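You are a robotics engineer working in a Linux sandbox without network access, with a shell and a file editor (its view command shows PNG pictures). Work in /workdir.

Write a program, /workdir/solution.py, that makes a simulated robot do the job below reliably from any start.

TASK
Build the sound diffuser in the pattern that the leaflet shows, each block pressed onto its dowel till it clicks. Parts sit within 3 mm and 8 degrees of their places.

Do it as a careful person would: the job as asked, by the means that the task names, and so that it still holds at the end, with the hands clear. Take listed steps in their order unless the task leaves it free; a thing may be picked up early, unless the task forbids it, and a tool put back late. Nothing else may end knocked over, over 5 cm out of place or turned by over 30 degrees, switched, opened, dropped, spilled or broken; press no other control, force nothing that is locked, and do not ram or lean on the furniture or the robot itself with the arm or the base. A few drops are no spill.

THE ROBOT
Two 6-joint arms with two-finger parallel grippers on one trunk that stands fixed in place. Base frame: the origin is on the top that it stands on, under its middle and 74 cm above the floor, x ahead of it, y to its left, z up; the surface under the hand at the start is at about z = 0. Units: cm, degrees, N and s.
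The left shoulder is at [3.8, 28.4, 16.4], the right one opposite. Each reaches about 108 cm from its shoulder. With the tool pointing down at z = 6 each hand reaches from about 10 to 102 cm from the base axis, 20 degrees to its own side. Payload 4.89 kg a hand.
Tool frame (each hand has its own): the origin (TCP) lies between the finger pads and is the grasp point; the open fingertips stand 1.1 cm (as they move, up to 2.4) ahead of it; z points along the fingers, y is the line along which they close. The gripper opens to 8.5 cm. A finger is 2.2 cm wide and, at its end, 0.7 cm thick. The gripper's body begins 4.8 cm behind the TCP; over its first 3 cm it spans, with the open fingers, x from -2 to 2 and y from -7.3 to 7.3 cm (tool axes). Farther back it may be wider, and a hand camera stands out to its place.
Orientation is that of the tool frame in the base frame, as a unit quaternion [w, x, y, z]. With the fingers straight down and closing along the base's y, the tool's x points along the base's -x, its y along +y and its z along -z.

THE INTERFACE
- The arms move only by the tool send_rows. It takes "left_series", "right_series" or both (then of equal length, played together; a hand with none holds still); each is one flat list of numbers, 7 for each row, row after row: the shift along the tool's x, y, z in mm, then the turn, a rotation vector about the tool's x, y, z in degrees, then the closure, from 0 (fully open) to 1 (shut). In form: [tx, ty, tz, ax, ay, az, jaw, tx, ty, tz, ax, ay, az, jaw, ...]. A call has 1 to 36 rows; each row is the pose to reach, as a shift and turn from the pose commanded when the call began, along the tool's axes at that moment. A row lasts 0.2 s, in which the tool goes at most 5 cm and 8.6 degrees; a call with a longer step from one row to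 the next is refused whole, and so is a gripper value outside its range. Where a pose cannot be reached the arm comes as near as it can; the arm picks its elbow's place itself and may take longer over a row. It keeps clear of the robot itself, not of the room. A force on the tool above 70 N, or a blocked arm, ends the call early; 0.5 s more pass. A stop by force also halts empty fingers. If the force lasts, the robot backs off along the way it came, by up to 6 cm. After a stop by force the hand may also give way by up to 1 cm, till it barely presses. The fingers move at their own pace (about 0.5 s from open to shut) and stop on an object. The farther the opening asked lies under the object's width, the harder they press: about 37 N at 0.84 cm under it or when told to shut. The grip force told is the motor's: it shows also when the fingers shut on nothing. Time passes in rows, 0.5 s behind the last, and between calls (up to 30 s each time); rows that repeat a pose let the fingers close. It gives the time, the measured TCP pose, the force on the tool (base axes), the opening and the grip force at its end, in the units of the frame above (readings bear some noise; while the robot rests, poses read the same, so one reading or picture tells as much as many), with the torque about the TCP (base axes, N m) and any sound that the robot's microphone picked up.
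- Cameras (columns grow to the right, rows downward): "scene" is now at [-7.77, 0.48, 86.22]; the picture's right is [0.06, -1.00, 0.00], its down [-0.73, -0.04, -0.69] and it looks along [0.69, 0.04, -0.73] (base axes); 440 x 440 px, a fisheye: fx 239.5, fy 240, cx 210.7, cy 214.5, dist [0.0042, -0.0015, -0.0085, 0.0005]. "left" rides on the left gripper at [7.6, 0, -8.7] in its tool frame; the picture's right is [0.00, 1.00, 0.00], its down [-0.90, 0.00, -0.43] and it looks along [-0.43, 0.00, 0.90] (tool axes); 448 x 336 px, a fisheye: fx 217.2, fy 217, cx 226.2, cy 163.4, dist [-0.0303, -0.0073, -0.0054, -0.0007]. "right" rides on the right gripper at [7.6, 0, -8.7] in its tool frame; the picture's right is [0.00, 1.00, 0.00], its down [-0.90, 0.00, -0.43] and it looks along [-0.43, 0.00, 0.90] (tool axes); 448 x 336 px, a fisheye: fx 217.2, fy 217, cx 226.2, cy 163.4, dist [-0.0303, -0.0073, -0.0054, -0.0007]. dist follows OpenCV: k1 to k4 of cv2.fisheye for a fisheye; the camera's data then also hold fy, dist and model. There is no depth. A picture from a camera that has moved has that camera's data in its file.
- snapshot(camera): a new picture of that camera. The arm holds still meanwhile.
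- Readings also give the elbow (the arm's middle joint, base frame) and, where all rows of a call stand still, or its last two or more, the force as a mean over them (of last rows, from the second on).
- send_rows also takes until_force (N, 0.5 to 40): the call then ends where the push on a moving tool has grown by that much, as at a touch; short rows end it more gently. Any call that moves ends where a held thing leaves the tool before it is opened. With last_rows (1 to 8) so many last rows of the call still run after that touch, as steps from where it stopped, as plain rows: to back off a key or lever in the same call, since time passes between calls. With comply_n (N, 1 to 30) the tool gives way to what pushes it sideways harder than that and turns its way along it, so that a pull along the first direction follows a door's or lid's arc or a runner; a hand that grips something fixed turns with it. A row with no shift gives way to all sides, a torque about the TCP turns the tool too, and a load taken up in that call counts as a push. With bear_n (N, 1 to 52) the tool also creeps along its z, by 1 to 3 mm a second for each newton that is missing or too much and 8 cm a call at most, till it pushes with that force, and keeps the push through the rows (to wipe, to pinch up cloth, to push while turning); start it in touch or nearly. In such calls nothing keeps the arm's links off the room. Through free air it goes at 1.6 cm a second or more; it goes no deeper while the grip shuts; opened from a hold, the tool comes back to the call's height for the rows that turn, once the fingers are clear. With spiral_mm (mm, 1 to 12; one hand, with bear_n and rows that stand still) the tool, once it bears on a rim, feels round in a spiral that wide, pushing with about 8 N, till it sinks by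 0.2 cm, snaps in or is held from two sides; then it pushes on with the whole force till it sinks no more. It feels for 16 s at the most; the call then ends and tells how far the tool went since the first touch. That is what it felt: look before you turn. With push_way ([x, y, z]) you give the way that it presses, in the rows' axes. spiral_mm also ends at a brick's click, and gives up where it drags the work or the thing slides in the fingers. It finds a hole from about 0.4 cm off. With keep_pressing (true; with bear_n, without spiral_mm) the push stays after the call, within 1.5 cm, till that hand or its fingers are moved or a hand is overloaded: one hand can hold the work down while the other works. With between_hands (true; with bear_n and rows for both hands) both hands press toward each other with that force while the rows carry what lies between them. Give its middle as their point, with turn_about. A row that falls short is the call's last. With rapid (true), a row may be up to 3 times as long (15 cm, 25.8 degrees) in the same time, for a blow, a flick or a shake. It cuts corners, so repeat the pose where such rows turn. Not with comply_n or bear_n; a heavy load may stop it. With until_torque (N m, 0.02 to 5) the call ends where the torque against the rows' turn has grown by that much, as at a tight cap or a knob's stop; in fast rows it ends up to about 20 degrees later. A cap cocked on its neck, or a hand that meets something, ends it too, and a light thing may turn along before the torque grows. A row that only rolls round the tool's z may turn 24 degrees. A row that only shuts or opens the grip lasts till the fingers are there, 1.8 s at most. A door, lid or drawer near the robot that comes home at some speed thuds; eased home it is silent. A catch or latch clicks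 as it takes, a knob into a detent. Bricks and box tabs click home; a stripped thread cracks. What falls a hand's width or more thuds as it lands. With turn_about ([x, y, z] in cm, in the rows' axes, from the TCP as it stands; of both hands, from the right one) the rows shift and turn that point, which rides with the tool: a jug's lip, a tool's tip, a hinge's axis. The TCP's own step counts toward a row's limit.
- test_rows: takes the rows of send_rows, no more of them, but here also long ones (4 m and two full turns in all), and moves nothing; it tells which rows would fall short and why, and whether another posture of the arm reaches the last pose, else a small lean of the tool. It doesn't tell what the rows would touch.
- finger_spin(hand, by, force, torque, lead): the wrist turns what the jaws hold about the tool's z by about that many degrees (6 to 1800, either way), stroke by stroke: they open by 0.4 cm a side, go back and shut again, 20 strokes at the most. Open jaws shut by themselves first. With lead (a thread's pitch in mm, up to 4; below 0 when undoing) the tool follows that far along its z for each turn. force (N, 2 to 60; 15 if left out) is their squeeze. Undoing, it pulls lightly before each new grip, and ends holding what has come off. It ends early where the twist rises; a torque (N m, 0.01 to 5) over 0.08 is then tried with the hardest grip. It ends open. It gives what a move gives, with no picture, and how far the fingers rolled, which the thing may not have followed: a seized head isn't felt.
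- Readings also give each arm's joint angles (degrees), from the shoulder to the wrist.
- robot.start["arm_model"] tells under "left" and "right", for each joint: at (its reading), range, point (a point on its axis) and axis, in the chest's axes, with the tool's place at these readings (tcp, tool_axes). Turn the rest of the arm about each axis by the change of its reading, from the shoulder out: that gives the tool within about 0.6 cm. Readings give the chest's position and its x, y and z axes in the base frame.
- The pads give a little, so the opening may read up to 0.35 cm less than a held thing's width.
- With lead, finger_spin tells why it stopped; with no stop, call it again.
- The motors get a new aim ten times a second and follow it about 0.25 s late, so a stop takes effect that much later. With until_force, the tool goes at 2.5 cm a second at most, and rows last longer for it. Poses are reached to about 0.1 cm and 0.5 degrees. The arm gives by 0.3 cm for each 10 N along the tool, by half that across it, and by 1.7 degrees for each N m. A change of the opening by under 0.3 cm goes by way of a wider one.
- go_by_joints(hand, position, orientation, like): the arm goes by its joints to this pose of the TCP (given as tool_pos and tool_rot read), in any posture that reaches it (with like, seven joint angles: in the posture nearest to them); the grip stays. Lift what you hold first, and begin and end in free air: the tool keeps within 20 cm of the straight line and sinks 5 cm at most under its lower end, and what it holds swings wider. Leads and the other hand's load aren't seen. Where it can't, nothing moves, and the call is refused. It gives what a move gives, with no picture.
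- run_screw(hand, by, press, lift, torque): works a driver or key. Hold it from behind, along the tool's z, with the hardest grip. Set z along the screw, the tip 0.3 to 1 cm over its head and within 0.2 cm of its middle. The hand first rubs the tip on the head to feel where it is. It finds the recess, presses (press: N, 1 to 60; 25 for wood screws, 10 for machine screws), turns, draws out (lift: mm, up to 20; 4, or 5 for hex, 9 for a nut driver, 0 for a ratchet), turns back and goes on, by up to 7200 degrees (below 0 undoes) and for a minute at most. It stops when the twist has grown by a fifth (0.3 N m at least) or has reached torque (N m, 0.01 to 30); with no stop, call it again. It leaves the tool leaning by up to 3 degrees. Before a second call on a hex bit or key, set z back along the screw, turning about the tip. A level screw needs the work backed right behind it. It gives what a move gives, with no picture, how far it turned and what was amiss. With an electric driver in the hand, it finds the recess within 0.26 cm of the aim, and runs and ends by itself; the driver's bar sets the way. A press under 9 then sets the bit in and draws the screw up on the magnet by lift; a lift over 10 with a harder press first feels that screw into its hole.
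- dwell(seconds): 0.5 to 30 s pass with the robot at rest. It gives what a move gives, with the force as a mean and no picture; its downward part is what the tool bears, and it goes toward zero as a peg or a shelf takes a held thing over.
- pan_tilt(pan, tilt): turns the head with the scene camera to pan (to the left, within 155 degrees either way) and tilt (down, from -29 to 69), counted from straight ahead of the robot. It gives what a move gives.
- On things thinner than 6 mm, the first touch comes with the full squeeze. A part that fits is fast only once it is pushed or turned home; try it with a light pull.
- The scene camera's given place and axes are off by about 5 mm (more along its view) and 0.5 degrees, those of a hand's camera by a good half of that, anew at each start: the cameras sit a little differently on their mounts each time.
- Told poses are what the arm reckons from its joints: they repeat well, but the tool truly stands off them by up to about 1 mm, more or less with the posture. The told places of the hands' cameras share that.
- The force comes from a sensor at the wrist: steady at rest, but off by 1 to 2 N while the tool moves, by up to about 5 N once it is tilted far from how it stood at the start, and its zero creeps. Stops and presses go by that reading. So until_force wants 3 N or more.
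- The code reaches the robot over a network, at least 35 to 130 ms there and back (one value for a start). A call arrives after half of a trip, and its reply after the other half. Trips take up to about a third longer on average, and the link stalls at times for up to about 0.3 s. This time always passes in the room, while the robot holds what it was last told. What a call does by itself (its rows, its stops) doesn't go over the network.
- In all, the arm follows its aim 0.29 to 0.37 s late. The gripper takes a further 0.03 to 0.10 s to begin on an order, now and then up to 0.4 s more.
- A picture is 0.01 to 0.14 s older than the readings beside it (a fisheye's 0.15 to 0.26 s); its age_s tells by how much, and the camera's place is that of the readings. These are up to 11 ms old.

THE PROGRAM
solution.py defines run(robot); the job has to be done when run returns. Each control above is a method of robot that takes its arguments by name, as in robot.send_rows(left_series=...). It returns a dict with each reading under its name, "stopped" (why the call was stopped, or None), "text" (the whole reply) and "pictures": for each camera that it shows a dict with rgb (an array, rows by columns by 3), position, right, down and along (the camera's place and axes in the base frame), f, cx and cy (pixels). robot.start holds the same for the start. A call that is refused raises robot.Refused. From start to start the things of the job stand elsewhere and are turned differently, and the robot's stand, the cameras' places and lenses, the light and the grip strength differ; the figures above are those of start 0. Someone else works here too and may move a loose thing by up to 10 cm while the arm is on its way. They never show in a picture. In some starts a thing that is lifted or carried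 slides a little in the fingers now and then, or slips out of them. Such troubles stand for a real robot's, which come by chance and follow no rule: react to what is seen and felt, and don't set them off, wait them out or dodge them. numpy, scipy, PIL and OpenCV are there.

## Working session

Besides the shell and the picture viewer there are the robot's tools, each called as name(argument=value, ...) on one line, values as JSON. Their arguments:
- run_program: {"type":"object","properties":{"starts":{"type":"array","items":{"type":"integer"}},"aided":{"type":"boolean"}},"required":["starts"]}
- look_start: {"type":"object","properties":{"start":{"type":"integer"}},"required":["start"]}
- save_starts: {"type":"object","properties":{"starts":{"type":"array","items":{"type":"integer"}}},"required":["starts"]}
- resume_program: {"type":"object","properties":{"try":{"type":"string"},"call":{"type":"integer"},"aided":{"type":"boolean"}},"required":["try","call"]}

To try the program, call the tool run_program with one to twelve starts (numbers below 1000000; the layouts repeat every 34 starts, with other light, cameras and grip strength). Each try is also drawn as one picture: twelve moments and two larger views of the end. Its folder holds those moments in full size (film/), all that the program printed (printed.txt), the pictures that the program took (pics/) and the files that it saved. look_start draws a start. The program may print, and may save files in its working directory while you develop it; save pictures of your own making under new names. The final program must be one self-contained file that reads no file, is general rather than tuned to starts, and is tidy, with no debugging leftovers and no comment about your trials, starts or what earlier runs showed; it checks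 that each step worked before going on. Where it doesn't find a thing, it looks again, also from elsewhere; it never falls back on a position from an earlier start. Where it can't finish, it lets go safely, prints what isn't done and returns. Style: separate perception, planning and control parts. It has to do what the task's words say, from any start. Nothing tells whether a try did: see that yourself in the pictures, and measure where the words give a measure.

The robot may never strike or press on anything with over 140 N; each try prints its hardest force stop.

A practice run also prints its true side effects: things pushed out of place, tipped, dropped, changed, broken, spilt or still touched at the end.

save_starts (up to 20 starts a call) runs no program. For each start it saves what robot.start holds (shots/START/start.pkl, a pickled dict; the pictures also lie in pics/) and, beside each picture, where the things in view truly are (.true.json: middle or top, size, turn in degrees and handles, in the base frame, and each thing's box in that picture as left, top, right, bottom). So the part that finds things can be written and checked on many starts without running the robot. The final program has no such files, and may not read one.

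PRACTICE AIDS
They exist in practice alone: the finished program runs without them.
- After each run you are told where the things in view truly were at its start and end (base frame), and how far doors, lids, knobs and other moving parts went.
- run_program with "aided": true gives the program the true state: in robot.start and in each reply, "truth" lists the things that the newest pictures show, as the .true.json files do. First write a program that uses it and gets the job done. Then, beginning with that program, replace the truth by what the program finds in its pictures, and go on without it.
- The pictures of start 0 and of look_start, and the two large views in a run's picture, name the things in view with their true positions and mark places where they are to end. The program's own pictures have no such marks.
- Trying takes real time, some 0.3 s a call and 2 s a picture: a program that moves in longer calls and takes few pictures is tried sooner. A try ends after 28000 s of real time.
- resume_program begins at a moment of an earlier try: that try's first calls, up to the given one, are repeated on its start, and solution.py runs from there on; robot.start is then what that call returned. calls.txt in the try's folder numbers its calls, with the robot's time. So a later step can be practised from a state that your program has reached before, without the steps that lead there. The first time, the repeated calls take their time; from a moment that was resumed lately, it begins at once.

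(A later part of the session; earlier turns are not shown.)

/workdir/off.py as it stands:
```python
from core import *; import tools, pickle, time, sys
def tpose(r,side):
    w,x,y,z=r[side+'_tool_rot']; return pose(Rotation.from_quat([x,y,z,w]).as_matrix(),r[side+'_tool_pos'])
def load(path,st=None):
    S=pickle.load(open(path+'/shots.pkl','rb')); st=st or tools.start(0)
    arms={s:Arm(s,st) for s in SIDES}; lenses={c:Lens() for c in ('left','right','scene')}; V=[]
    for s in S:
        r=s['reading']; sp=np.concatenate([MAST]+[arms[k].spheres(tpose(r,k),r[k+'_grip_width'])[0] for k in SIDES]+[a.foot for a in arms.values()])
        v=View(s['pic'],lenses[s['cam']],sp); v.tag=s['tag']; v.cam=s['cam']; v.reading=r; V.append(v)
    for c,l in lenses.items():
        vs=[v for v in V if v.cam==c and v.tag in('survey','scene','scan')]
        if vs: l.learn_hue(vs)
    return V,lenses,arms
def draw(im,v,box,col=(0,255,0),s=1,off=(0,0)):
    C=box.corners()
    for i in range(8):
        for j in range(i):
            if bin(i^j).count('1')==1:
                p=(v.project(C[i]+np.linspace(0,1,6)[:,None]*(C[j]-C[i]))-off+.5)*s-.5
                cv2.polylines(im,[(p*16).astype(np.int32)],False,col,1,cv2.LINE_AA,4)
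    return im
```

run_program(starts=[131,132,133,134,135,136,137,138,139,141,142,143])

```text
start 131: the program ran to its end; ended at 1270 s after 521 calls; force stops 0; side effects: none; picture: runs/033_start131/film.png
truly, at the start (base frame, cm): diffuser frame middle [27.0, -3.0, 1.6], turned -90.0 degrees; diffuser block middle [16.8, 17.7, 2.6], turned -105.0 degrees; diffuser block middle [9.0, 2.4, 1.5], turned -158.0 degrees; diffuser block middle [26.6, 11.3, 2.1], turned 84.0 degrees; diffuser block middle [8.7, -21.4, 2.8], turned -34.0 degrees; diffuser block middle [18.0, 27.2, 5.1], turned 10.0 degrees; diffuser block middle [18.1, -37.0, 5.1], turned 180.0 degrees; diffuser block middle [33.7, 40.1, 5.1], turned -100.0 degrees; diffuser block middle [29.5, -36.7, 3.9], turned -45.0 degrees; diffuser block middle [21.0, 42.8, 3.6], turned 131.0 degrees; diffuser block middle [38.9, -13.8, 2.3], turned -18.0 degrees; diffuser block middle [42.0, 21.8, 6.4], turned -91.0 degrees; diffuser block middle [29.8, -45.1, 6.4], turned -132.0 degrees; diffuser leaflet middle [56.7, 8.8, 13.3], turned -89.0 degrees; block board middle [28.5, -33.5, 0.6], turned -90.0 degrees; block board middle [28.5, 27.5, 0.6], turned -90.0 degrees
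truly, at the end (base frame, cm): diffuser frame middle [26.8, -3.0, 1.6], turned -90.0 degrees; diffuser block middle [30.0, -5.3, 3.5], turned -180.0 degrees; diffuser block middle [20.5, 4.1, 3.5], turned -180.0 degrees; diffuser block middle [25.3, -0.6, 3.5], turned 90.0 degrees; diffuser block middle [20.6, -5.3, 4.8], turned -90.0 degrees; diffuser block middle [30.0, -10.0, 6.0], turned 0.0 degrees; diffuser block middle [25.3, -5.3, 6.0], turned -180.0 degrees; diffuser block middle [20.6, -0.6, 6.0], turned -90.0 degrees; diffuser block middle [25.3, -10.0, 4.8], turned 0.0 degrees; diffuser block middle [29.9, 4.1, 4.8], turned 90.0 degrees; diffuser block middle [25.2, 4.1, 7.3], turned 0.0 degrees; diffuser block middle [30.0, -0.6, 7.3], turned -90.0 degrees; diffuser block middle [20.6, -10.0, 7.3], turned -90.0 degrees
truly, parts that move: film viewer take-up reel turns from 0 (shut) to 360 (open) degrees: 0 at the start, 0 to 0 on the way, 0 at the end

start 132: the program ran to its end; ended at 860 s after 445 calls; force stops 0; side effects: none; picture: runs/033_start132/film.png
truly, at the start (base frame, cm): diffuser frame middle [29.5, 5.8, 1.6], turned 89.0 degrees; diffuser block middle [19.7, 25.2, 1.5], turned -164.0 degrees; diffuser block middle [29.0, -26.9, 2.6], turned 164.0 degrees; diffuser block middle [39.2, 24.0, 2.6], turned 120.0 degrees; diffuser block middle [50.9, -7.7, 3.5], turned -38.0 degrees; diffuser block middle [46.0, 15.5, 4.0], turned -22.0 degrees; diffuser block middle [39.9, -27.6, 5.1], turned 43.0 degrees; diffuser block middle [36.3, 33.9, 5.1], turned -69.0 degrees; diffuser block middle [30.4, -39.9, 3.3], turned 103.0 degrees; diffuser block middle [26.7, 37.2, 3.9], turned -177.0 degrees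; diffuser block middle [15.2, -16.5, 2.3], turned 97.0 degrees; diffuser block middle [46.0, 60.0, 2.3], turned 152.0 degrees; diffuser block middle [62.8, -22.4, 2.3], turned 26.0 degrees; diffuser leaflet middle [67.4, 15.2, 13.3], turned -92.0 degrees; block board middle [38.5, -23.5, 0.6], turned -90.0 degrees; block board middle [38.5, 37.5, 0.6], turned -90.0 degrees
truly, at the end (base frame, cm): diffuser frame middle [29.3, 5.7, 1.6], turned 89.0 degrees; diffuser block middle [30.8, 3.4, 3.5], turned 179.0 degrees; diffuser block middle [26.2, 8.1, 3.5], turned -90.0 degrees; diffuser block middle [35.4, -1.4, 3.5], turned 89.0 degrees; diffuser block middle [26.0, -1.3, 4.8], turned -90.0 degrees; diffuser block middle [26.3, 12.8, 6.0], turned -91.0 degrees; diffuser block middle [30.9, 8.1, 6.0], turned 89.0 degrees; diffuser block middle [35.5, 3.3, 6.0], turned 179.0 degrees; diffuser block middle [31.0, 12.8, 4.8], turned 179.0 degrees; diffuser block middle [35.6, 8.0, 4.8], turned 179.0 degrees; diffuser block middle [35.7, 12.7, 7.3], turned -1.0 degrees; diffuser block middle [26.1, 3.4, 7.3], turned 89.0 degrees; diffuser block middle [30.7, -1.3, 7.3], turned 89.0 degrees
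truly, parts that move: film viewer take-up reel turns from 0 (shut) to 360 (open) degrees: 0 at the start, 0 to 0 on the way, 0 at the end

start 133: the program ran to its end; ended at 533 s after 273 calls; force stops 0; side effects: none; picture: runs/033_start133/film.png
truly, at the start (base frame, cm): diffuser frame middle [39.3, 6.1, 1.6], turned 1.0 degrees; diffuser block middle [21.0, 14.4, 1.5], turned -68.0 degrees; diffuser block middle [32.5, -21.9, 2.6], turned -124.0 degrees; diffuser block middle [55.1, 39.4, 2.3], turned -91.0 degrees; diffuser block middle [36.5, -12.8, 3.9], turned 80.0 degrees; diffuser block middle [50.9, 20.4, 4.0], turned 99.0 degrees; diffuser block middle [20.0, 4.4, 4.0], turned -159.0 degrees; diffuser block middle [41.9, 29.1, 5.1], turned 91.0 degrees; diffuser block middle [57.0, -20.2, 3.2], turned 80.0 degrees; diffuser block middle [35.9, 21.3, 3.4], turned -125.0 degrees; diffuser block middle [37.7, -31.8, 6.4], turned -30.0 degrees; diffuser block middle [34.1, 41.6, 6.4], turned 170.0 degrees; diffuser block middle [27.1, -34.6, 6.4], turned 55.0 degrees; diffuser leaflet middle [66.8, 9.3, 13.3], turned -93.0 degrees; block board middle [38.5, -23.5, 0.6], turned -90.0 degrees; block board middle [38.5, 37.5, 0.6], turned -90.0 degrees
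truly, at the end (base frame, cm): diffuser frame middle [39.3, 6.1, 1.6], turned 1.0 degrees; diffuser block middle [32.4, -0.3, 3.5], turned -89.0 degrees; diffuser block middle [32.5, -21.9, 2.6], turned -124.0 degrees; diffuser block middle [41.6, 9.3, 3.5], turned -89.0 degrees; diffuser block middle [36.2, -16.2, 3.9], turned 61.0 degrees; diffuser block middle [48.6, 41.5, 5.1], turned 150.0 degrees; diffuser block middle [16.1, 3.9, 4.0], turned -180.0 degrees; diffuser block middle [41.9, 29.1, 5.1], turned 91.0 degrees; diffuser block middle [57.0, -20.3, 3.2], turned 80.0 degrees; diffuser block middle [58.6, 51.3, 2.8], turned -120.0 degrees; diffuser block middle [37.7, -31.8, 6.4], turned -30.0 degrees; diffuser block middle [34.1, 41.6, 6.4], turned 170.0 degrees; diffuser block middle [18.6, -11.0, 5.3], turned 60.0 degrees; film viewer take-up reel middle [31.2, -67.9, 26.0], turned to 0.0 degrees (shut 0.0, open 360.0)
truly, parts that move: film viewer take-up reel turns from 0 (shut) to 360 (open) degrees: 0 at the start, 0 to 0 on the way, 0 at the end; film viewer lamp switch turns from 0 (shut) to 40 (open) degrees: -0 at the start, -0 to -0 on the way, -0 at the end

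start 134: the program ran to its end; ended at 578 s after 292 calls; force stops 0; side effects: none; picture: runs/033_start134/film.png
truly, at the start (base frame, cm): diffuser frame middle [22.7, -9.1, 1.6], turned 6.0 degrees; diffuser block middle [56.2, 25.1, 2.1], turned -55.0 degrees; diffuser block middle [33.4, -52.0, 2.6], turned -103.0 degrees; diffuser block middle [33.6, 13.5, 2.6], turned 77.0 degrees; diffuser block middle [39.0, -18.7, 2.8], turned 57.0 degrees; diffuser block middle [41.8, 16.4, 5.1], turned -45.0 degrees; diffuser block middle [45.6, -50.6, 5.1], turned -16.0 degrees; diffuser block middle [47.6, 25.5, 5.1], turned -159.0 degrees; diffuser block middle [52.9, -46.7, 3.9], turned -112.0 degrees; diffuser block middle [21.0, 10.2, 3.4], turned -127.0 degrees; diffuser block middle [40.7, -33.6, 6.4], turned 104.0 degrees; diffuser block middle [41.2, -6.7, 5.3], turned -128.0 degrees; diffuser block middle [26.0, -40.8, 6.4], turned -135.0 degrees; diffuser leaflet middle [67.5, -11.4, 13.3], turned -92.0 degrees; film viewer take-up reel middle [31.2, -82.9, 26.0], turned to 0.0 degrees (shut 0.0, open 360.0); film viewer plug middle [19.7, -73.5, 21.5], turned 90.0 degrees
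truly, at the end (base frame, cm): diffuser frame middle [22.5, -9.3, 1.6], turned 6.0 degrees; diffuser block middle [20.4, -11.1, 3.5], turned -174.0 degrees; diffuser block middle [16.1, -16.2, 3.5], turned -84.0 degrees; diffuser block middle [24.6, -5.9, 3.5], turned 96.0 degrees; diffuser block middle [25.5, -15.3, 4.8], turned 96.0 degrees; diffuser block middle [29.3, -5.5, 6.0], turned -85.0 degrees; diffuser block middle [25.0, -10.6, 6.0], turned 96.0 degrees; diffuser block middle [20.8, -15.7, 6.0], turned 95.0 degrees; diffuser block middle [15.2, -6.8, 4.8], turned 95.0 degrees; diffuser block middle [29.7, -10.2, 4.8], turned -85.0 degrees; diffuser block middle [30.2, -14.8, 7.3], turned -174.0 degrees; diffuser block middle [19.9, -6.4, 7.3], turned 6.0 degrees; diffuser block middle [15.7, -11.5, 7.3], turned 5.0 degrees
truly, parts that move: film viewer take-up reel turns from 0 (shut) to 360 (open) degrees: 0 at the start, 0 to 0 on the way, 0 at the end

start 135: the program ran to its end; ended at 891 s after 454 calls; force stops 0; side effects: none; picture: runs/033_start135/film.png
truly, at the start (base frame, cm): diffuser frame middle [22.1, -4.5, 1.6], turned -105.0 degrees; diffuser block middle [21.7, 30.7, 2.6], turned 30.0 degrees; diffuser block middle [50.4, -35.0, 1.5], turned 86.0 degrees; diffuser block middle [24.1, 42.5, 2.4], turned -43.0 degrees; diffuser block middle [22.5, -34.6, 3.9], turned 1.0 degrees; diffuser block middle [42.2, 6.9, 4.0], turned -65.0 degrees; diffuser block middle [30.4, -53.4, 2.3], turned -29.0 degrees; diffuser block middle [54.5, 26.2, 2.3], turned -36.0 degrees; diffuser block middle [13.3, -28.0, 2.8], turned 128.0 degrees; diffuser block middle [47.8, 37.7, 3.9], turned -138.0 degrees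; diffuser block middle [44.6, -14.0, 5.3], turned 6.0 degrees; diffuser block middle [35.9, 19.6, 6.4], turned 113.0 degrees; diffuser block middle [50.8, -43.4, 5.3], turned 105.0 degrees; diffuser leaflet middle [62.8, -8.6, 13.3], turned -92.0 degrees; block board middle [32.3, -33.4, 0.6], turned -89.0 degrees; block board middle [33.5, 27.5, 0.6], turned -90.0 degrees
truly, at the end (base frame, cm): diffuser frame middle [21.9, -4.3, 1.6], turned -105.0 degrees; diffuser block middle [24.3, -7.4, 3.5], turned -105.0 degrees; diffuser block middle [21.0, -1.6, 3.5], turned 75.0 degrees; diffuser block middle [17.7, 4.1, 3.5], turned 165.0 degrees; diffuser block middle [26.8, 1.7, 4.8], turned 165.0 degrees; diffuser block middle [16.5, -0.4, 6.0], turned -15.0 degrees; diffuser block middle [19.7, -6.2, 6.0], turned -15.0 degrees; diffuser block middle [23.0, -11.9, 6.0], turned 165.0 degrees; diffuser block middle [15.2, -4.9, 4.8], turned 75.0 degrees; diffuser block middle [18.5, -10.7, 4.8], turned 165.0 degrees; diffuser block middle [14.0, -9.4, 7.3], turned -15.0 degrees; diffuser block middle [22.2, 2.9, 7.3], turned 165.0 degrees; diffuser block middle [25.5, -2.9, 7.3], turned 75.0 degrees
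truly, parts that move: film viewer take-up reel turns from 0 (shut) to 360 (open) degrees: 0 at the start, 0 to 0 on the way, 0 at the end

start 136: the program ran to its end; ended at 830 s after 404 calls; force stops 0; side effects: none; picture: runs/033_start136/film.png
truly, at the start (base frame, cm): diffuser frame middle [22.1, 1.7, 1.6], turned 27.0 degrees; diffuser block middle [37.5, 46.4, 2.6], turned -179.0 degrees; diffuser block middle [15.8, -17.1, 2.0], turned -178.0 degrees; diffuser block middle [23.8, 31.3, 2.6], turned -21.0 degrees; diffuser block middle [52.0, -34.1, 3.3], turned -149.0 degrees; diffuser block middle [27.6, 42.1, 5.1], turned 37.0 degrees; diffuser block middle [27.8, -34.9, 5.1], turned -77.0 degrees; diffuser block middle [54.6, 32.9, 2.3], turned -35.0 degrees; diffuser block middle [40.5, -42.1, 3.9], turned 12.0 degrees; diffuser block middle [44.9, 13.0, 2.8], turned -154.0 degrees; diffuser block middle [22.5, -16.2, 6.4], turned 105.0 degrees; diffuser block middle [36.3, 29.9, 6.4], turned -14.0 degrees; diffuser block middle [57.0, -25.5, 2.3], turned -85.0 degrees; diffuser leaflet middle [62.4, 4.4, 13.3], turned -87.0 degrees; block board middle [33.5, 32.5, 0.6], turned -90.0 degrees; block board middle [33.5, -28.5, 0.6], turned -90.0 degrees
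truly, at the end (base frame, cm): diffuser frame middle [22.0, 1.5, 1.6], turned 27.0 degrees; diffuser block middle [20.7, -0.9, 3.5], turned 27.0 degrees; diffuser block middle [18.6, -7.2, 3.5], turned 117.0 degrees; diffuser block middle [22.7, 5.4, 3.5], turned 27.0 degrees; diffuser block middle [14.3, 1.1, 4.8], turned 27.0 degrees; diffuser block middle [26.9, 7.5, 6.0], turned -64.0 degrees; diffuser block middle [22.8, -5.1, 6.0], turned 27.0 degrees; diffuser block middle [24.8, 1.2, 6.0], turned 117.0 degrees; diffuser block middle [29.0, 3.3, 4.8], turned 117.0 degrees; diffuser block middle [27.0, -3.0, 4.8], turned -153.0 degrees; diffuser block middle [31.2, -0.9, 7.3], turned 117.0 degrees; diffuser block middle [16.5, -3.0, 7.3], turned -153.0 degrees; diffuser block middle [18.5, 3.3, 7.3], turned -153.0 degrees
truly, parts that move: film viewer take-up reel turns from 0 (shut) to 360 (open) degrees: 0 at the start, 0 to 0 on the way, 0 at the end

start 137: the program ran to its end; ended at 764 s after 381 calls; force stops 0; side effects: none; picture: runs/033_start137/film.png
truly, at the start (base frame, cm): diffuser frame middle [23.7, -7.4, 1.6], turned 41.0 degrees; diffuser block middle [32.6, 26.9, 2.6], turned 60.0 degrees; diffuser block middle [37.8, -35.2, 2.6], turned 1.0 degrees; diffuser block middle [26.9, 38.3, 2.1], turned -3.0 degrees; diffuser block middle [17.1, -47.3, 3.9], turned 153.0 degrees; diffuser block middle [40.1, 27.2, 5.1], turned 56.0 degrees; diffuser block middle [12.1, -30.4, 2.3], turned 59.0 degrees; diffuser block middle [26.6, 19.7, 5.1], turned -175.0 degrees; diffuser block middle [29.5, -27.0, 3.9], turned 31.0 degrees; diffuser block middle [45.4, 2.5, 2.3], turned 3.0 degrees; diffuser block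 middle [42.6, -27.2, 6.4], turned 131.0 degrees; diffuser block middle [19.5, 14.0, 6.4], turned -95.0 degrees; diffuser block middle [44.6, -39.7, 6.4], turned 125.0 degrees; diffuser leaflet middle [62.5, -10.6, 13.3], turned -91.0 degrees; block board middle [32.9, -38.8, 0.6], turned -92.0 degrees; block board middle [33.5, 22.5, 0.6], turned -90.0 degrees
truly, at the end (base frame, cm): diffuser frame middle [23.7, -7.4, 1.6], turned 41.0 degrees; diffuser block middle [22.9, -10.1, 3.5], turned 40.0 degrees; diffuser block middle [23.4, -3.5, 3.5], turned 131.0 degrees; diffuser block middle [22.4, -16.7, 3.5], turned -139.0 degrees; diffuser block middle [29.5, -10.6, 4.8], turned -49.0 degrees; diffuser block middle [27.0, -0.4, 6.0], turned -50.0 degrees; diffuser block middle [26.5, -7.0, 6.0], turned -49.0 degrees; diffuser block middle [26.0, -13.7, 6.0], turned 131.0 degrees; diffuser block middle [30.0, -4.0, 4.8], turned 41.0 degrees; diffuser block middle [16.3, -9.6, 4.8], turned -49.0 degrees; diffuser block middle [19.8, -6.5, 7.3], turned -140.0 degrees; diffuser block middle [19.3, -13.1, 7.3], turned -139.0 degrees; diffuser block middle [33.1, -7.6, 7.3], turned 131.0 degrees
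truly, parts that move: film viewer take-up reel turns from 0 (shut) to 360 (open) degrees: 0 at the start, 0 to 0 on the way, 0 at the end

start 138: the program ran to its end; ended at 852 s after 422 calls; force stops 0; side effects: none; picture: runs/033_start138/film.png
truly, at the start (base frame, cm): diffuser frame middle [34.1, -6.8, 1.6], turned 0.0 degrees; diffuser block middle [47.6, 26.1, 2.6], turned -78.0 degrees; diffuser block middle [53.3, -44.5, 1.5], turned 17.0 degrees; diffuser block middle [41.9, 10.9, 2.6], turned -50.0 degrees; diffuser block middle [14.7, -56.4, 2.3], turned 48.0 degrees; diffuser block middle [32.0, 23.6, 5.1], turned 178.0 degrees; diffuser block middle [27.4, -26.1, 5.1], turned 5.0 degrees; diffuser block middle [28.1, 3.5, 3.5], turned 179.0 degrees; diffuser block middle [31.3, -49.5, 3.9], turned -90.0 degrees; diffuser block middle [16.8, 6.4, 3.3], turned -14.0 degrees; diffuser block middle [20.2, -37.1, 6.4], turned -175.0 degrees; diffuser block middle [42.5, 36.0, 6.4], turned -6.0 degrees; diffuser block middle [44.8, -51.9, 6.4], turned -121.0 degrees; diffuser leaflet middle [61.4, -9.9, 13.3], turned -88.0 degrees; block board middle [33.5, -38.5, 0.6], turned -90.0 degrees; block board middle [33.5, 22.5, 0.6], turned -90.0 degrees
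truly, at the end (base frame, cm): diffuser frame middle [33.9, -6.8, 1.6], turned 0.0 degrees; diffuser block middle [26.8, -13.1, 3.5], turned 180.0 degrees; diffuser block middle [36.3, -3.7, 3.5], turned 180.0 degrees; diffuser block middle [31.5, -8.4, 3.5], turned -90.0 degrees; diffuser block middle [26.9, -3.7, 4.8], turned -90.0 degrees; diffuser block middle [41.0, -3.7, 6.0], turned -180.0 degrees; diffuser block middle [31.5, -13.1, 6.0], turned 179.0 degrees; diffuser block middle [36.2, -8.4, 6.0], turned 90.0 degrees; diffuser block middle [36.2, -13.1, 4.8], turned 0.0 degrees; diffuser block middle [40.9, -8.4, 4.8], turned 89.0 degrees; diffuser block middle [26.8, -8.4, 7.3], turned 0.0 degrees; diffuser block middle [31.6, -3.7, 7.3], turned 0.0 degrees; diffuser block middle [40.9, -13.1, 7.3], turned -90.0 degrees
truly, parts that move: film viewer take-up reel turns from 0 (shut) to 360 (open) degrees: 0 at the start, 0 to 0 on the way, 0 at the end; gear table second top drawer slides from 0 (shut) to 400 (open) mm: 0 at the start, 0 to 0 on the way, 0 at the end

start 139: the program ran to its end; ended at 755 s after 374 calls; force stops 0; side effects: none; picture: runs/033_start139/film.png
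truly, at the start (base frame, cm): diffuser frame middle [33.3, -2.5, 1.6], turned -109.0 degrees; diffuser block middle [56.5, 35.8, 1.5], turned -2.0 degrees; diffuser block middle [23.2, -20.7, 2.6], turned -16.0 degrees; diffuser block middle [44.1, 17.2, 2.6], turned -35.0 degrees; diffuser block middle [56.7, -36.5, 3.3], turned -159.0 degrees; diffuser block middle [39.7, 30.7, 5.1], turned -111.0 degrees; diffuser block middle [29.8, -54.0, 2.3], turned 170.0 degrees; diffuser block middle [46.6, 40.8, 5.1], turned -162.0 degrees; diffuser block middle [28.2, -33.3, 3.9], turned 12.0 degrees; diffuser block middle [29.8, 44.1, 3.3], turned -109.0 degrees; diffuser block middle [40.2, -19.9, 6.4], turned 161.0 degrees; diffuser block middle [19.4, 35.7, 5.3], turned 103.0 degrees; diffuser block middle [50.8, -55.3, 2.3], turned -68.0 degrees; diffuser leaflet middle [67.6, -3.2, 13.3], turned -90.0 degrees; block board middle [38.5, 27.5, 0.6], turned -90.0 degrees; block board middle [38.5, -33.5, 0.6], turned -90.0 degrees
truly, at the end (base frame, cm): diffuser frame middle [33.1, -2.4, 1.6], turned -109.0 degrees; diffuser block middle [29.5, 6.3, 3.5], turned 71.0 degrees; diffuser block middle [35.3, -5.7, 3.5], turned -19.0 degrees; diffuser block middle [32.4, 0.3, 3.5], turned -109.0 degrees; diffuser block middle [26.4, -2.6, 4.8], turned -19.0 degrees; diffuser block middle [27.9, 1.8, 6.0], turned 161.0 degrees; diffuser block middle [30.8, -4.1, 6.0], turned 161.0 degrees; diffuser block middle [33.8, -10.1, 6.0], turned -109.0 degrees; diffuser block middle [38.3, 3.2, 4.8], turned 71.0 degrees; diffuser block middle [29.3, -8.6, 4.8], turned 161.0 degrees; diffuser block middle [36.8, -1.2, 7.3], turned 161.0 degrees; diffuser block middle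 [33.9, 4.8, 7.3], turned 71.0 degrees; diffuser block middle [24.9, -7.0, 7.3], turned 71.0 degrees
truly, parts that move: film viewer take-up reel turns from 0 (shut) to 360 (open) degrees: 0 at the start, 0 to 0 on the way, 0 at the end

start 141: the program ran to its end; ended at 582 s after 299 calls; force stops 0; side effects: none; picture: runs/033_start141/film.png
truly, at the start (base frame, cm): diffuser frame middle [38.1, -4.4, 1.6], turned -86.0 degrees; diffuser block middle [20.9, 18.5, 2.3], turned 125.0 degrees; diffuser block middle [38.5, -40.1, 2.6], turned 163.0 degrees; diffuser block middle [37.5, 11.7, 2.2], turned -160.0 degrees; diffuser block middle [18.7, -28.0, 2.8], turned -111.0 degrees; diffuser block middle [26.6, 32.4, 5.1], turned -47.0 degrees; diffuser block middle [56.4, -40.8, 4.0], turned -1.0 degrees; diffuser block middle [40.5, 28.3, 5.1], turned -43.0 degrees; diffuser block middle [29.0, -20.9, 3.9], turned -30.0 degrees; diffuser block middle [38.2, 36.9, 3.9], turned 147.0 degrees; diffuser block middle [22.6, -6.8, 5.3], turned -39.0 degrees; diffuser block middle [49.7, 17.9, 6.4], turned 174.0 degrees; diffuser block middle [32.6, -30.2, 6.4], turned -157.0 degrees; block board middle [38.5, -33.5, 0.6], turned -90.0 degrees; diffuser leaflet middle [65.8, -8.3, 13.3], turned -92.0 degrees; block board middle [37.7, 27.2, 0.6], turned -90.0 degrees
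truly, at the end (base frame, cm): diffuser frame middle [38.0, -4.4, 1.6], turned -85.0 degrees; diffuser block middle [36.3, -2.2, 3.5], turned 94.0 degrees; diffuser block middle [31.2, 2.1, 3.5], turned 5.0 degrees; diffuser block middle [41.3, -6.5, 3.5], turned -176.0 degrees; diffuser block middle [37.0, -11.6, 4.8], turned -86.0 degrees; diffuser block middle [36.7, -6.9, 6.0], turned -176.0 degrees; diffuser block middle [41.7, -11.2, 6.0], turned 95.0 degrees; diffuser block middle [31.6, -2.6, 6.0], turned 5.0 degrees; diffuser block middle [40.6, 2.8, 4.8], turned 5.0 degrees; diffuser block middle [32.0, -7.3, 4.8], turned -85.0 degrees; diffuser block middle [32.4, -12.0, 7.3], turned 4.0 degrees; diffuser block middle [41.0, -1.8, 7.3], turned -86.0 degrees; diffuser block middle [35.9, 2.5, 7.3], turned -85.0 degrees
truly, parts that move: film viewer take-up reel turns from 0 (shut) to 360 (open) degrees: 0 at the start, 0 to 0 on the way, 0 at the end

start 142: the program ran to its end; ended at 772 s after 387 calls; force stops 0; side effects: none; picture: runs/033_start142/film.png
truly, at the start (base frame, cm): diffuser frame middle [28.0, -3.4, 1.6], turned -164.0 degrees; diffuser block middle [30.2, 15.2, 2.6], turned -100.0 degrees; diffuser block middle [46.8, -8.0, 1.5], turned -113.0 degrees; diffuser block middle [43.1, 14.7, 2.6], turned 4.0 degrees; diffuser block middle [35.7, -21.3, 3.9], turned -178.0 degrees; diffuser block middle [26.4, 38.6, 5.1], turned 81.0 degrees; diffuser block middle [16.2, -29.6, 2.3], turned -73.0 degrees; diffuser block middle [37.1, 49.3, 2.3], turned -66.0 degrees; diffuser block middle [42.9, -29.7, 3.9], turned 41.0 degrees; diffuser block middle [51.3, 42.7, 3.6], turned 149.0 degrees; diffuser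 block middle [60.6, -31.9, 2.3], turned 1.0 degrees; diffuser block middle [27.8, 26.0, 6.4], turned 73.0 degrees; diffuser block middle [18.8, -35.3, 5.3], turned -77.0 degrees; block board middle [38.5, 27.5, 0.6], turned -90.0 degrees; block board middle [38.5, -33.5, 0.6], turned -90.0 degrees; diffuser leaflet middle [67.3, -3.1, 13.3], turned -93.0 degrees
truly, at the end (base frame, cm): diffuser frame middle [27.9, -3.4, 1.6], turned -164.0 degrees; diffuser block middle [26.6, -7.1, 3.5], turned -74.0 degrees; diffuser block middle [29.7, -1.2, 3.5], turned -74.0 degrees; diffuser block middle [32.9, 4.6, 3.5], turned 16.0 degrees; diffuser block middle [20.7, -3.9, 4.8], turned -73.0 degrees; diffuser block middle [28.4, 3.3, 6.0], turned -73.0 degrees; diffuser block middle [25.2, -2.6, 6.0], turned 106.0 degrees; diffuser block middle [22.1, -8.4, 6.0], turned -73.0 degrees; diffuser block middle [23.9, 1.9, 4.8], turned 16.0 degrees; diffuser block middle [35.6, -4.4, 4.8], turned 107.0 degrees; diffuser block middle [31.1, -5.7, 7.3], turned 107.0 degrees; diffuser block middle [34.2, 0.1, 7.3], turned 17.0 degrees; diffuser block middle [19.4, 0.6, 7.3], turned -74.0 degrees
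truly, parts that move: film viewer take-up reel turns from 0 (shut) to 360 (open) degrees: 0 at the start, 0 to 0 on the way, 0 at the end

start 143: the program ran to its end; ended at 816 s after 400 calls; force stops 0; side effects: none; picture: runs/033_start143/film.png
truly, at the start (base frame, cm): diffuser frame middle [39.2, -3.8, 1.6], turned -89.0 degrees; diffuser block middle [31.6, 20.4, 2.6], turned -12.0 degrees; diffuser block middle [24.4, -38.6, 2.6], turned -176.0 degrees; diffuser block middle [45.1, 11.3, 2.0], turned -96.0 degrees; diffuser block middle [50.3, -46.7, 3.9], turned 115.0 degrees; diffuser block middle [23.5, 9.7, 2.8], turned 152.0 degrees; diffuser block middle [60.1, -27.4, 2.3], turned -72.0 degrees; diffuser block middle [35.7, 31.4, 5.1], turned 122.0 degrees; diffuser block middle [35.3, -45.2, 3.9], turned 51.0 degrees; diffuser block middle [45.9, 30.7, 3.9], turned 84.0 degrees; diffuser block middle [31.8, -16.2, 4.5], turned -89.0 degrees; diffuser block middle [54.6, 49.7, 2.3], turned -32.0 degrees; diffuser block middle [44.3, -27.5, 6.4], turned 157.0 degrees; diffuser leaflet middle [65.7, 2.0, 13.3], turned -92.0 degrees; block board middle [38.3, 27.6, 0.6], turned -91.0 degrees; block board middle [38.5, -33.5, 0.6], turned -90.0 degrees
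truly, at the end (base frame, cm): diffuser frame middle [39.1, -4.0, 1.6], turned -89.0 degrees; diffuser block middle [32.6, 2.9, 3.5], turned -89.0 degrees; diffuser block middle [37.4, -1.7, 3.5], turned -89.0 degrees; diffuser block middle [42.2, -6.3, 3.5], turned -89.0 degrees; diffuser block middle [42.0, 3.1, 4.8], turned -179.0 degrees; diffuser block middle [42.3, -11.0, 6.0], turned 91.0 degrees; diffuser block middle [37.5, -6.4, 6.0], turned -179.0 degrees; diffuser block middle [32.7, -1.8, 6.0], turned -179.0 degrees; diffuser block middle [32.8, -6.5, 4.8], turned -179.0 degrees; diffuser block middle [37.6, -11.1, 4.8], turned 1.0 degrees; diffuser block middle [42.1, -1.6, 7.3], turned 1.0 degrees; diffuser block middle [37.3, 3.0, 7.3], turned 1.0 degrees; diffuser block middle [32.9, -11.2, 7.3], turned -179.0 degrees
truly, parts that move: film viewer take-up reel turns from 0 (shut) to 360 (open) degrees: 0 at the start, 0 to 0 on the way, 0 at the end; gear table second top drawer slides from 0 (shut) to 400 (open) mm: 0 at the start, 0 to 0 on the way, 0 at the end
```

```bash
cd /workdir && ./sm 033 150; ./tl 033_start133 100 540 'held|frame \(' 170 | tail -90
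```

```text
== 033_start131
[305 p46] LOSE orange[20.99 42.79 3.38] t18 s0.91
[305 p46] the orange block isn't where it was
[332 p50] LOSE orange[21.93 48.12 2.75] t0 s0.95
[332 p50] the orange block wasn't grasped
[402 p57] The orange block has slipped out of the left hand.
[476 p64] The blue block has slipped out of the right hand.
[1021 p87] The black block has slipped out of the right hand.
[1270 p110] END placed 12 calls 413 real 1469 cpu 349
== 033_start132
[658 p78] The black block has slipped out of the left hand.
[735 p86] The black block has slipped out of the right hand.
[860 p100] END placed 12 calls 347 real 847 cpu 38
== 033_start133
[277 p58] LOSE blue[50.88 20.47 4.] t0 s0.95
[277 p58] the blue block isn't where it was
[525 p89] Stopping: no cream block can be found or reached
[533 p89] Not done: the dowels at (row, column) [(0, 0), (0, 1), (0, 3), (1, 0), (1, 1), (1, 2), (1, 3), (2, 1), (2, 2), (2, 3)] have no block.
[533 p89] END placed 2 calls 186 real 593 cpu 62
== 033_start134
[578 p66] END placed 12 calls 228 real 609 cpu 26
== 033_start135
[366 p68] LOSE cream[21.69 30.77 2.56] t67 s0.56
[366 p68] the cream block wasn't grasped
[891 p112] END placed 12 calls 344 real 908 cpu 44
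== 033_start136
[498 p59] The blue block has slipped out of the left hand.
[769 p84] The black block has slipped out of the right hand.
[830 p90] END placed 12 calls 316 real 826 cpu 34
== 033_start137
[462 p59] LOSE blue[40.14 27.18 5.1] t0 s0.98
[462 p59] the blue block isn't where it was
[764 p86] END placed 12 calls 297 real 777 cpu 36
== 033_start138
[852 p93] END placed 12 calls 331 real 854 cpu 40
== 033_start139
[755 p83] END placed 12 calls 293 real 754 cpu 32
== 033_start141
[582 p65] END placed 12 calls 236 real 608 cpu 26
== 033_start142
[772 p84] END placed 12 calls 305 real 816 cpu 32
== 033_start143
[816 p89] END placed 12 calls 313 real 819 cpu 34
[148 p40] look_at [40. -31. 0.] 46 0 of 1
[148 p40] look_at [40. -31. 0.] 46 0 of 1
[156 p43] add None {cream: 1}
[156 p43] look_at [5. -48.5 2.5] 32 0 of 1
[156 p43] add [5. -48.5 2.5] {cream: 1}
[156 p43] look_at [5. -36.5 2.5] 32 0 of 1
[156 p43] add [5. -36.5 2.5] {cream: 1}
[162 p44] look_at [5. -3.5 2.5] 32 1 of 1
[162 p44] add [5. -3.5 2.5] {cream: 1}
[162 p44] look_at [5. 35.5 2.5] 32 0 of 1
[162 p44] add [5. 35.5 2.5] {cream: 1}
[162 p44] look_at [5. 47.5 2.5] 32 0 of 1
[162 p44] add [5. 47.5 2.5] {cream: 1}
[166 p45] look_at [14. -42.5 2.5] 32 1 of 1
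[166 p45] add [14. -42.5 2.5] {cream: -2}
[172 p47] look_at [31.86 -48. 4.34] 26 2 of 2
[181 p49] look_at [15.31 -48.66 2.27] 26 2 of 2
[189 p51] look_at [5.98 -26.66 3.02] 26 2 of 2
[189 p51] pick (left, cream[20.91 14.44 1.5] t0 s0.88, 7.4, tilt, 0, pitch, 0) 0.7s
[201 p52] hole cream 1 0.002 t 0
[201 p52] tracked cream[20.99 14.44 1.5] t0 s0.88 True 8
[201 p52] pick (left, cream[20.99 14.44 1.5] t0 s0.88, 7.4, tilt, 0, pitch, 0) 0.6s
[223 p54] send l 12 p [32.43, -0.26, 6.39] F [-0.1, 0.2, 2.5] w 4.48 8 (left hand): F by as None
[228 p54] ERR l cream [0.04 -0.06 -0.09] spirals 1 pitch 1
[234 p54] PLACED (2, 0) cream 1
[234 p54] pick (left, cream[55.09 39.51 2.35] t23 s0.81, 7.4, tilt, 23, pitch, 0) 0.6s
[238 p55] hole cream 1 0.005 t 23
[238 p55] tracked cream[55.11 39.48 2.35] t23 s0.81 True 8
[238 p55] pick (left, cream[55.11 39.48 2.35] t23 s0.81, 7.4, tilt, 23, pitch, 0) 0.6s
[262 p57] send l 12 p [41.62, 9.22, 6.3] F [0.1, 0.3, 2.1] w 4.52 9 (left hand): F by as None
[265 p57] ERR l cream [0.03 0.01 -0.04] spirals 1 pitch 1
[271 p57] PLACED (0, 2) cream 2
[271 p57] pick (left, blue[50.88 20.47 4.] t0 s0.95, 7.4, tilt, 0, pitch, 0) 3.5s
[277 p58] LOSE blue[50.88 20.47 4.] t0 s0.95
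[277 p58] PRINT Trying again: the blue block isnt where it was
[289 p61] look_at [50.88 20.47 3.] 36 3 of 3
[289 p61] add [50.88 20.47 3.] {}
[289 p61] pick (left, blue[45.05 17.12 4.] t0 s1.01, 7.4, tilt, 0, pitch, 0) 3.7s
[296 p62] hole blue 1 0.038 t 0
[296 p62] tracked blue[45.05 17.11 4.] t0 s1.01 True 4
[296 p62] pick (left, blue[45.05 17.11 4.] t0 s1.01, 7.4, tilt, 0, pitch, 0) 3.5s
[311 p63] set_down (([48.55, 41.5 , 8.58]), 0) 0.2s
[315 p64] set_down (([48.49, 41.47, 8.58]), 0) 0.2s
[321 p64] send l 4 p [48.55, 41.49, 8.62] F [-0.3, -0.1, 1.2] w 4.48 15 (left hand): F by as None
[326 p64] pick (left, orange[35.84 21.45 3.32] t15 s0.96, 7.4, tilt, 9, pitch, 15) 2.3s
[331 p65] hole orange 1 0.055 t 14
[331 p65] tracked orange[35.86 21.4 3.35] t14 s0.96 True 8
[331 p65] pick (left, orange[35.86 21.4 3.35] t14 s0.96, 7.4, tilt, 14, pitch, 0) 2.2s
[331 p65] pick (left, orange[35.86 21.4 3.35] t14 s0.96, 7.4, tilt, 14, pitch, 0) 2.3s
[337 p66] hole orange 1 0.064 t 14
[337 p66] tracked orange[35.92 21.41 3.44] t14 s0.96 True 9
[337 p66] pick (left, orange[35.92 21.41 3.44] t14 s0.96, 7.4, tilt, 14, pitch, 0) 2.3s
[350 p67] set_down (([58.52, 51.41, 4.98]), 0) 0.2s
[355 p68] set_down (([58.5 , 51.4 , 4.93]), 0) 0.2s
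[360 p68] send l 4 p [58.57, 51.3, 4.99] F [0.1, 0.4, 1.0] w 4.48 15 (left hand): F by as None
[366 p68] pick (left, blue[19.87 4.47 4.] t0 s0.97, 7.4, tilt, 0, pitch, 0) 1.4s
[372 p69] hole blue 1 0.041 t 0
[372 p69] tracked blue[19.94 4.46 4.] t0 s0.97 True 8
[372 p69] pick (left, blue[19.94 4.46 4.] t0 s0.97, 7.4, tilt, 0, pitch, 0) 1.5s
[384 p70] set_down (([16.01, 3.92, 7.52]), 0) 0.2s
[388 p71] set_down (([16. , 3.95, 7.49]), 0) 0.2s
[393 p71] send l 4 p [16.08, 3.88, 7.5] F [0.2, -0.2, 1.2] w 4.48 15 (left hand): F by as None
[398 p71] pick (right, orange[36.44 -12.8 3.85] t0 s0.97, 7.4, tilt, 0, pitch, 0) 1.5s
[412 p72] hole orange 1 0.067 t 0
[412 p72] tracked orange[36.36 -12.77 3.85] t0 s0.97 True 8
[412 p72] pick (right, orange[36.36 -12.77 3.85] t0 s0.97, 7.4, tilt, 0, pitch, 0) 1.5s
[424 p73] set_down (([36.1 , -16.07, 6.19]), 0) 0.2s
[428 p74] set_down (([36.12, -16.07, 6.2]), 0) 0.2s
[433 p74] send r 4 p [36.14, -16.12, 6.08] F [-0.3, -0.5, 0.7] w 4.48 15 (right hand): F by a None
[438 p74] pick (right, black[26.99 -34.59 6.35] t0 s0.97, 7.4, tilt, 15, pitch, 15) 1.6s
[442 p75] hole black 1 -0.026 t 0
[442 p75] tracked black[26.99 -34.58 6.35] t0 s0.97 True 8
[442 p75] pick (right, black[26.99 -34.58 6.35] t0 s0.97, 7.4, tilt, 15, pitch, 15) 1.5s
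[455 p76] set_down (([18.77, -10.86, 10.04]), 15) 0.2s
[459 p77] set_down (([18.75, -10.81, 10.03]), 15) 0.2s
[464 p77] send r 4 p [18.76, -10.78, 9.84] F [-0.1, -0.5, 0.8] w 4.48 16 (right hand): F by a None
[470 p77] pick None 1.3s
[470 p77] look_at [2.2 -50.56 3.02] 26 0 of 2
[480 p79] look_at [16.07 3.94 4.] 26 2 of 2
[489 p81] look_at [36.02 -16.06 3.85] 26 2 of 2
[499 p83] look_at [18.51 -10.97 5.25] 26 2 of 2
[499 p83] pick None 1.3s
[499 p83] look_at [2.2 -50.56 3.02] 26 0 of 2
[508 p85] look_at [15.92 3.99 4.] 26 2 of 2
[515 p87] look_at [36.06 -16.23 3.85] 26 2 of 2
[525 p89] look_at [18.47 -10.94 5.25] 26 2 of 2
[525 p89] pick None 1.2s
[525 p89] PRINT Stopping: no cream block can be found or reached
[533 p89] PRINT Not done: the dowels at (row, column) [(0, 0), (0, 1), (0, 3), (1, 0), (1, 1), (1, 2), (1, 3), (2, 1), (2, 2), (2, 3)] have no block.
[533 p89] END placed 2 calls 186 real 593 cpu 62
```

```bash
cd /workdir && head -42 runs/033_start133/log.txt | cut -c1-230; python3 dv.py 033_start133 b 0 1 2 7 20 21 30 31 44
```

```text
[17 p8] shoulders ['blue[19.89  4.37  4.  ] t0 s0.78', 'black[ 26.86 -34.79   6.73] t0 s0.52', 'black[34.29 41.45  6.66] t0 s0.50', 'black[ 19.27 -72.48   5.38] t71 s0.33'] [(np.float64(-170.0), np.float64(170.0)), (np.float64(-49
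[80 p27] look_at [39.4   4.69  2.  ] 25 3 of 3
[106 p30] look_at [39.4   4.69  2.  ] 25 3 of 3
[106 p30] add None {'cream': 1}
[106 p30] survey (np.float64(-53.5), np.float64(67.5)) [39.21  4.61] 0.8 aoabecubabecubaoecubaoab [array([-0.2 , -0.17, -0.7 ]), array([0.12, 0.17, 0.57]), array([0., 0., 0.])] 
   orange[ 36.44 -12.8    3.85] t0 s0.97
   orange[35.84 21.45  3.32] t15 s0.96
   orange[ 56.91 -20.22   3.13] t14 s0.84
   blue[41.83 29.16  5.1 ] t0 s1.03
   blue[19.87  4.47  4.  ] t0 s0.97
   blue[50.88 20.47  4.  ] t0 s0.95
   black[34.05 41.7   6.35] t0 s1.00
   black[ 37.61 -31.77   6.35] t0 s0.99
   black[ 26.99 -34.59   6.35] t0 s0.97
   cream[20.91 14.44  1.5 ] t0 s0.88
   cream[55.09 39.51  2.35] t23 s0.81
[128 p34] look_at [40. 31.  0.] 46 0 of 1
[128 p34] look_at [40. 31.  0.] 46 0 of 1
[128 p34] look_at [58. 31.  0.] 46 0 of 1
[128 p34] look_at [58. 31.  0.] 46 0 of 1
[148 p40] look_at [ 40. -31.   0.] 46 0 of 1
[148 p40] look_at [ 40. -31.   0.] 46 0 of 1
[156 p43]   frame (array([-0.01,  0.04]), 0.04) 0.95
[156 p43] add None {'cream': 1}
[156 p43] look_at [  5.  -48.5   2.5] 32 0 of 1
[156 p43] add [  5.  -48.5   2.5] {'cream': 1}
[156 p43] look_at [  5.  -36.5   2.5] 32 0 of 1
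[156 p43] add [  5.  -36.5   2.5] {'cream': 1}
[162 p44] look_at [ 5.  -3.5  2.5] 32 1 of 1
[162 p44] add [ 5.  -3.5  2.5] {'cream': 1}
[162 p44] look_at [ 5.  35.5  2.5] 32 0 of 1
[162 p44] add [ 5.  35.5  2.5] {'cream': 1}
[162 p44] look_at [ 5.  47.5  2.5] 32 0 of 1
[162 p44] add [ 5.  47.5  2.5] {'cream': 1}
[166 p45] look_at [ 14.  -42.5   2.5] 32 1 of 1
[166 p45] add [ 14.  -42.5   2.5] {'cream': -2}
[172 p47] look_at [ 31.86 -48.     4.34] 26 2 of 2
[181 p49] look_at [ 15.31 -48.66   2.27] 26 2 of 2
[189 p51] look_at [  5.98 -26.66   3.02] 26 2 of 2
[189 p51] pick ('left', 'cream[20.91 14.44  1.5 ] t0 s0.88', 7.4, 'tilt', 0, 'pitch', 0) 0.7s
[201 p52]   hole cream 1 0.002 t 0
[201 p52] tracked cream[20.99 14.44  1.5 ] t0 s0.88 True 8
```

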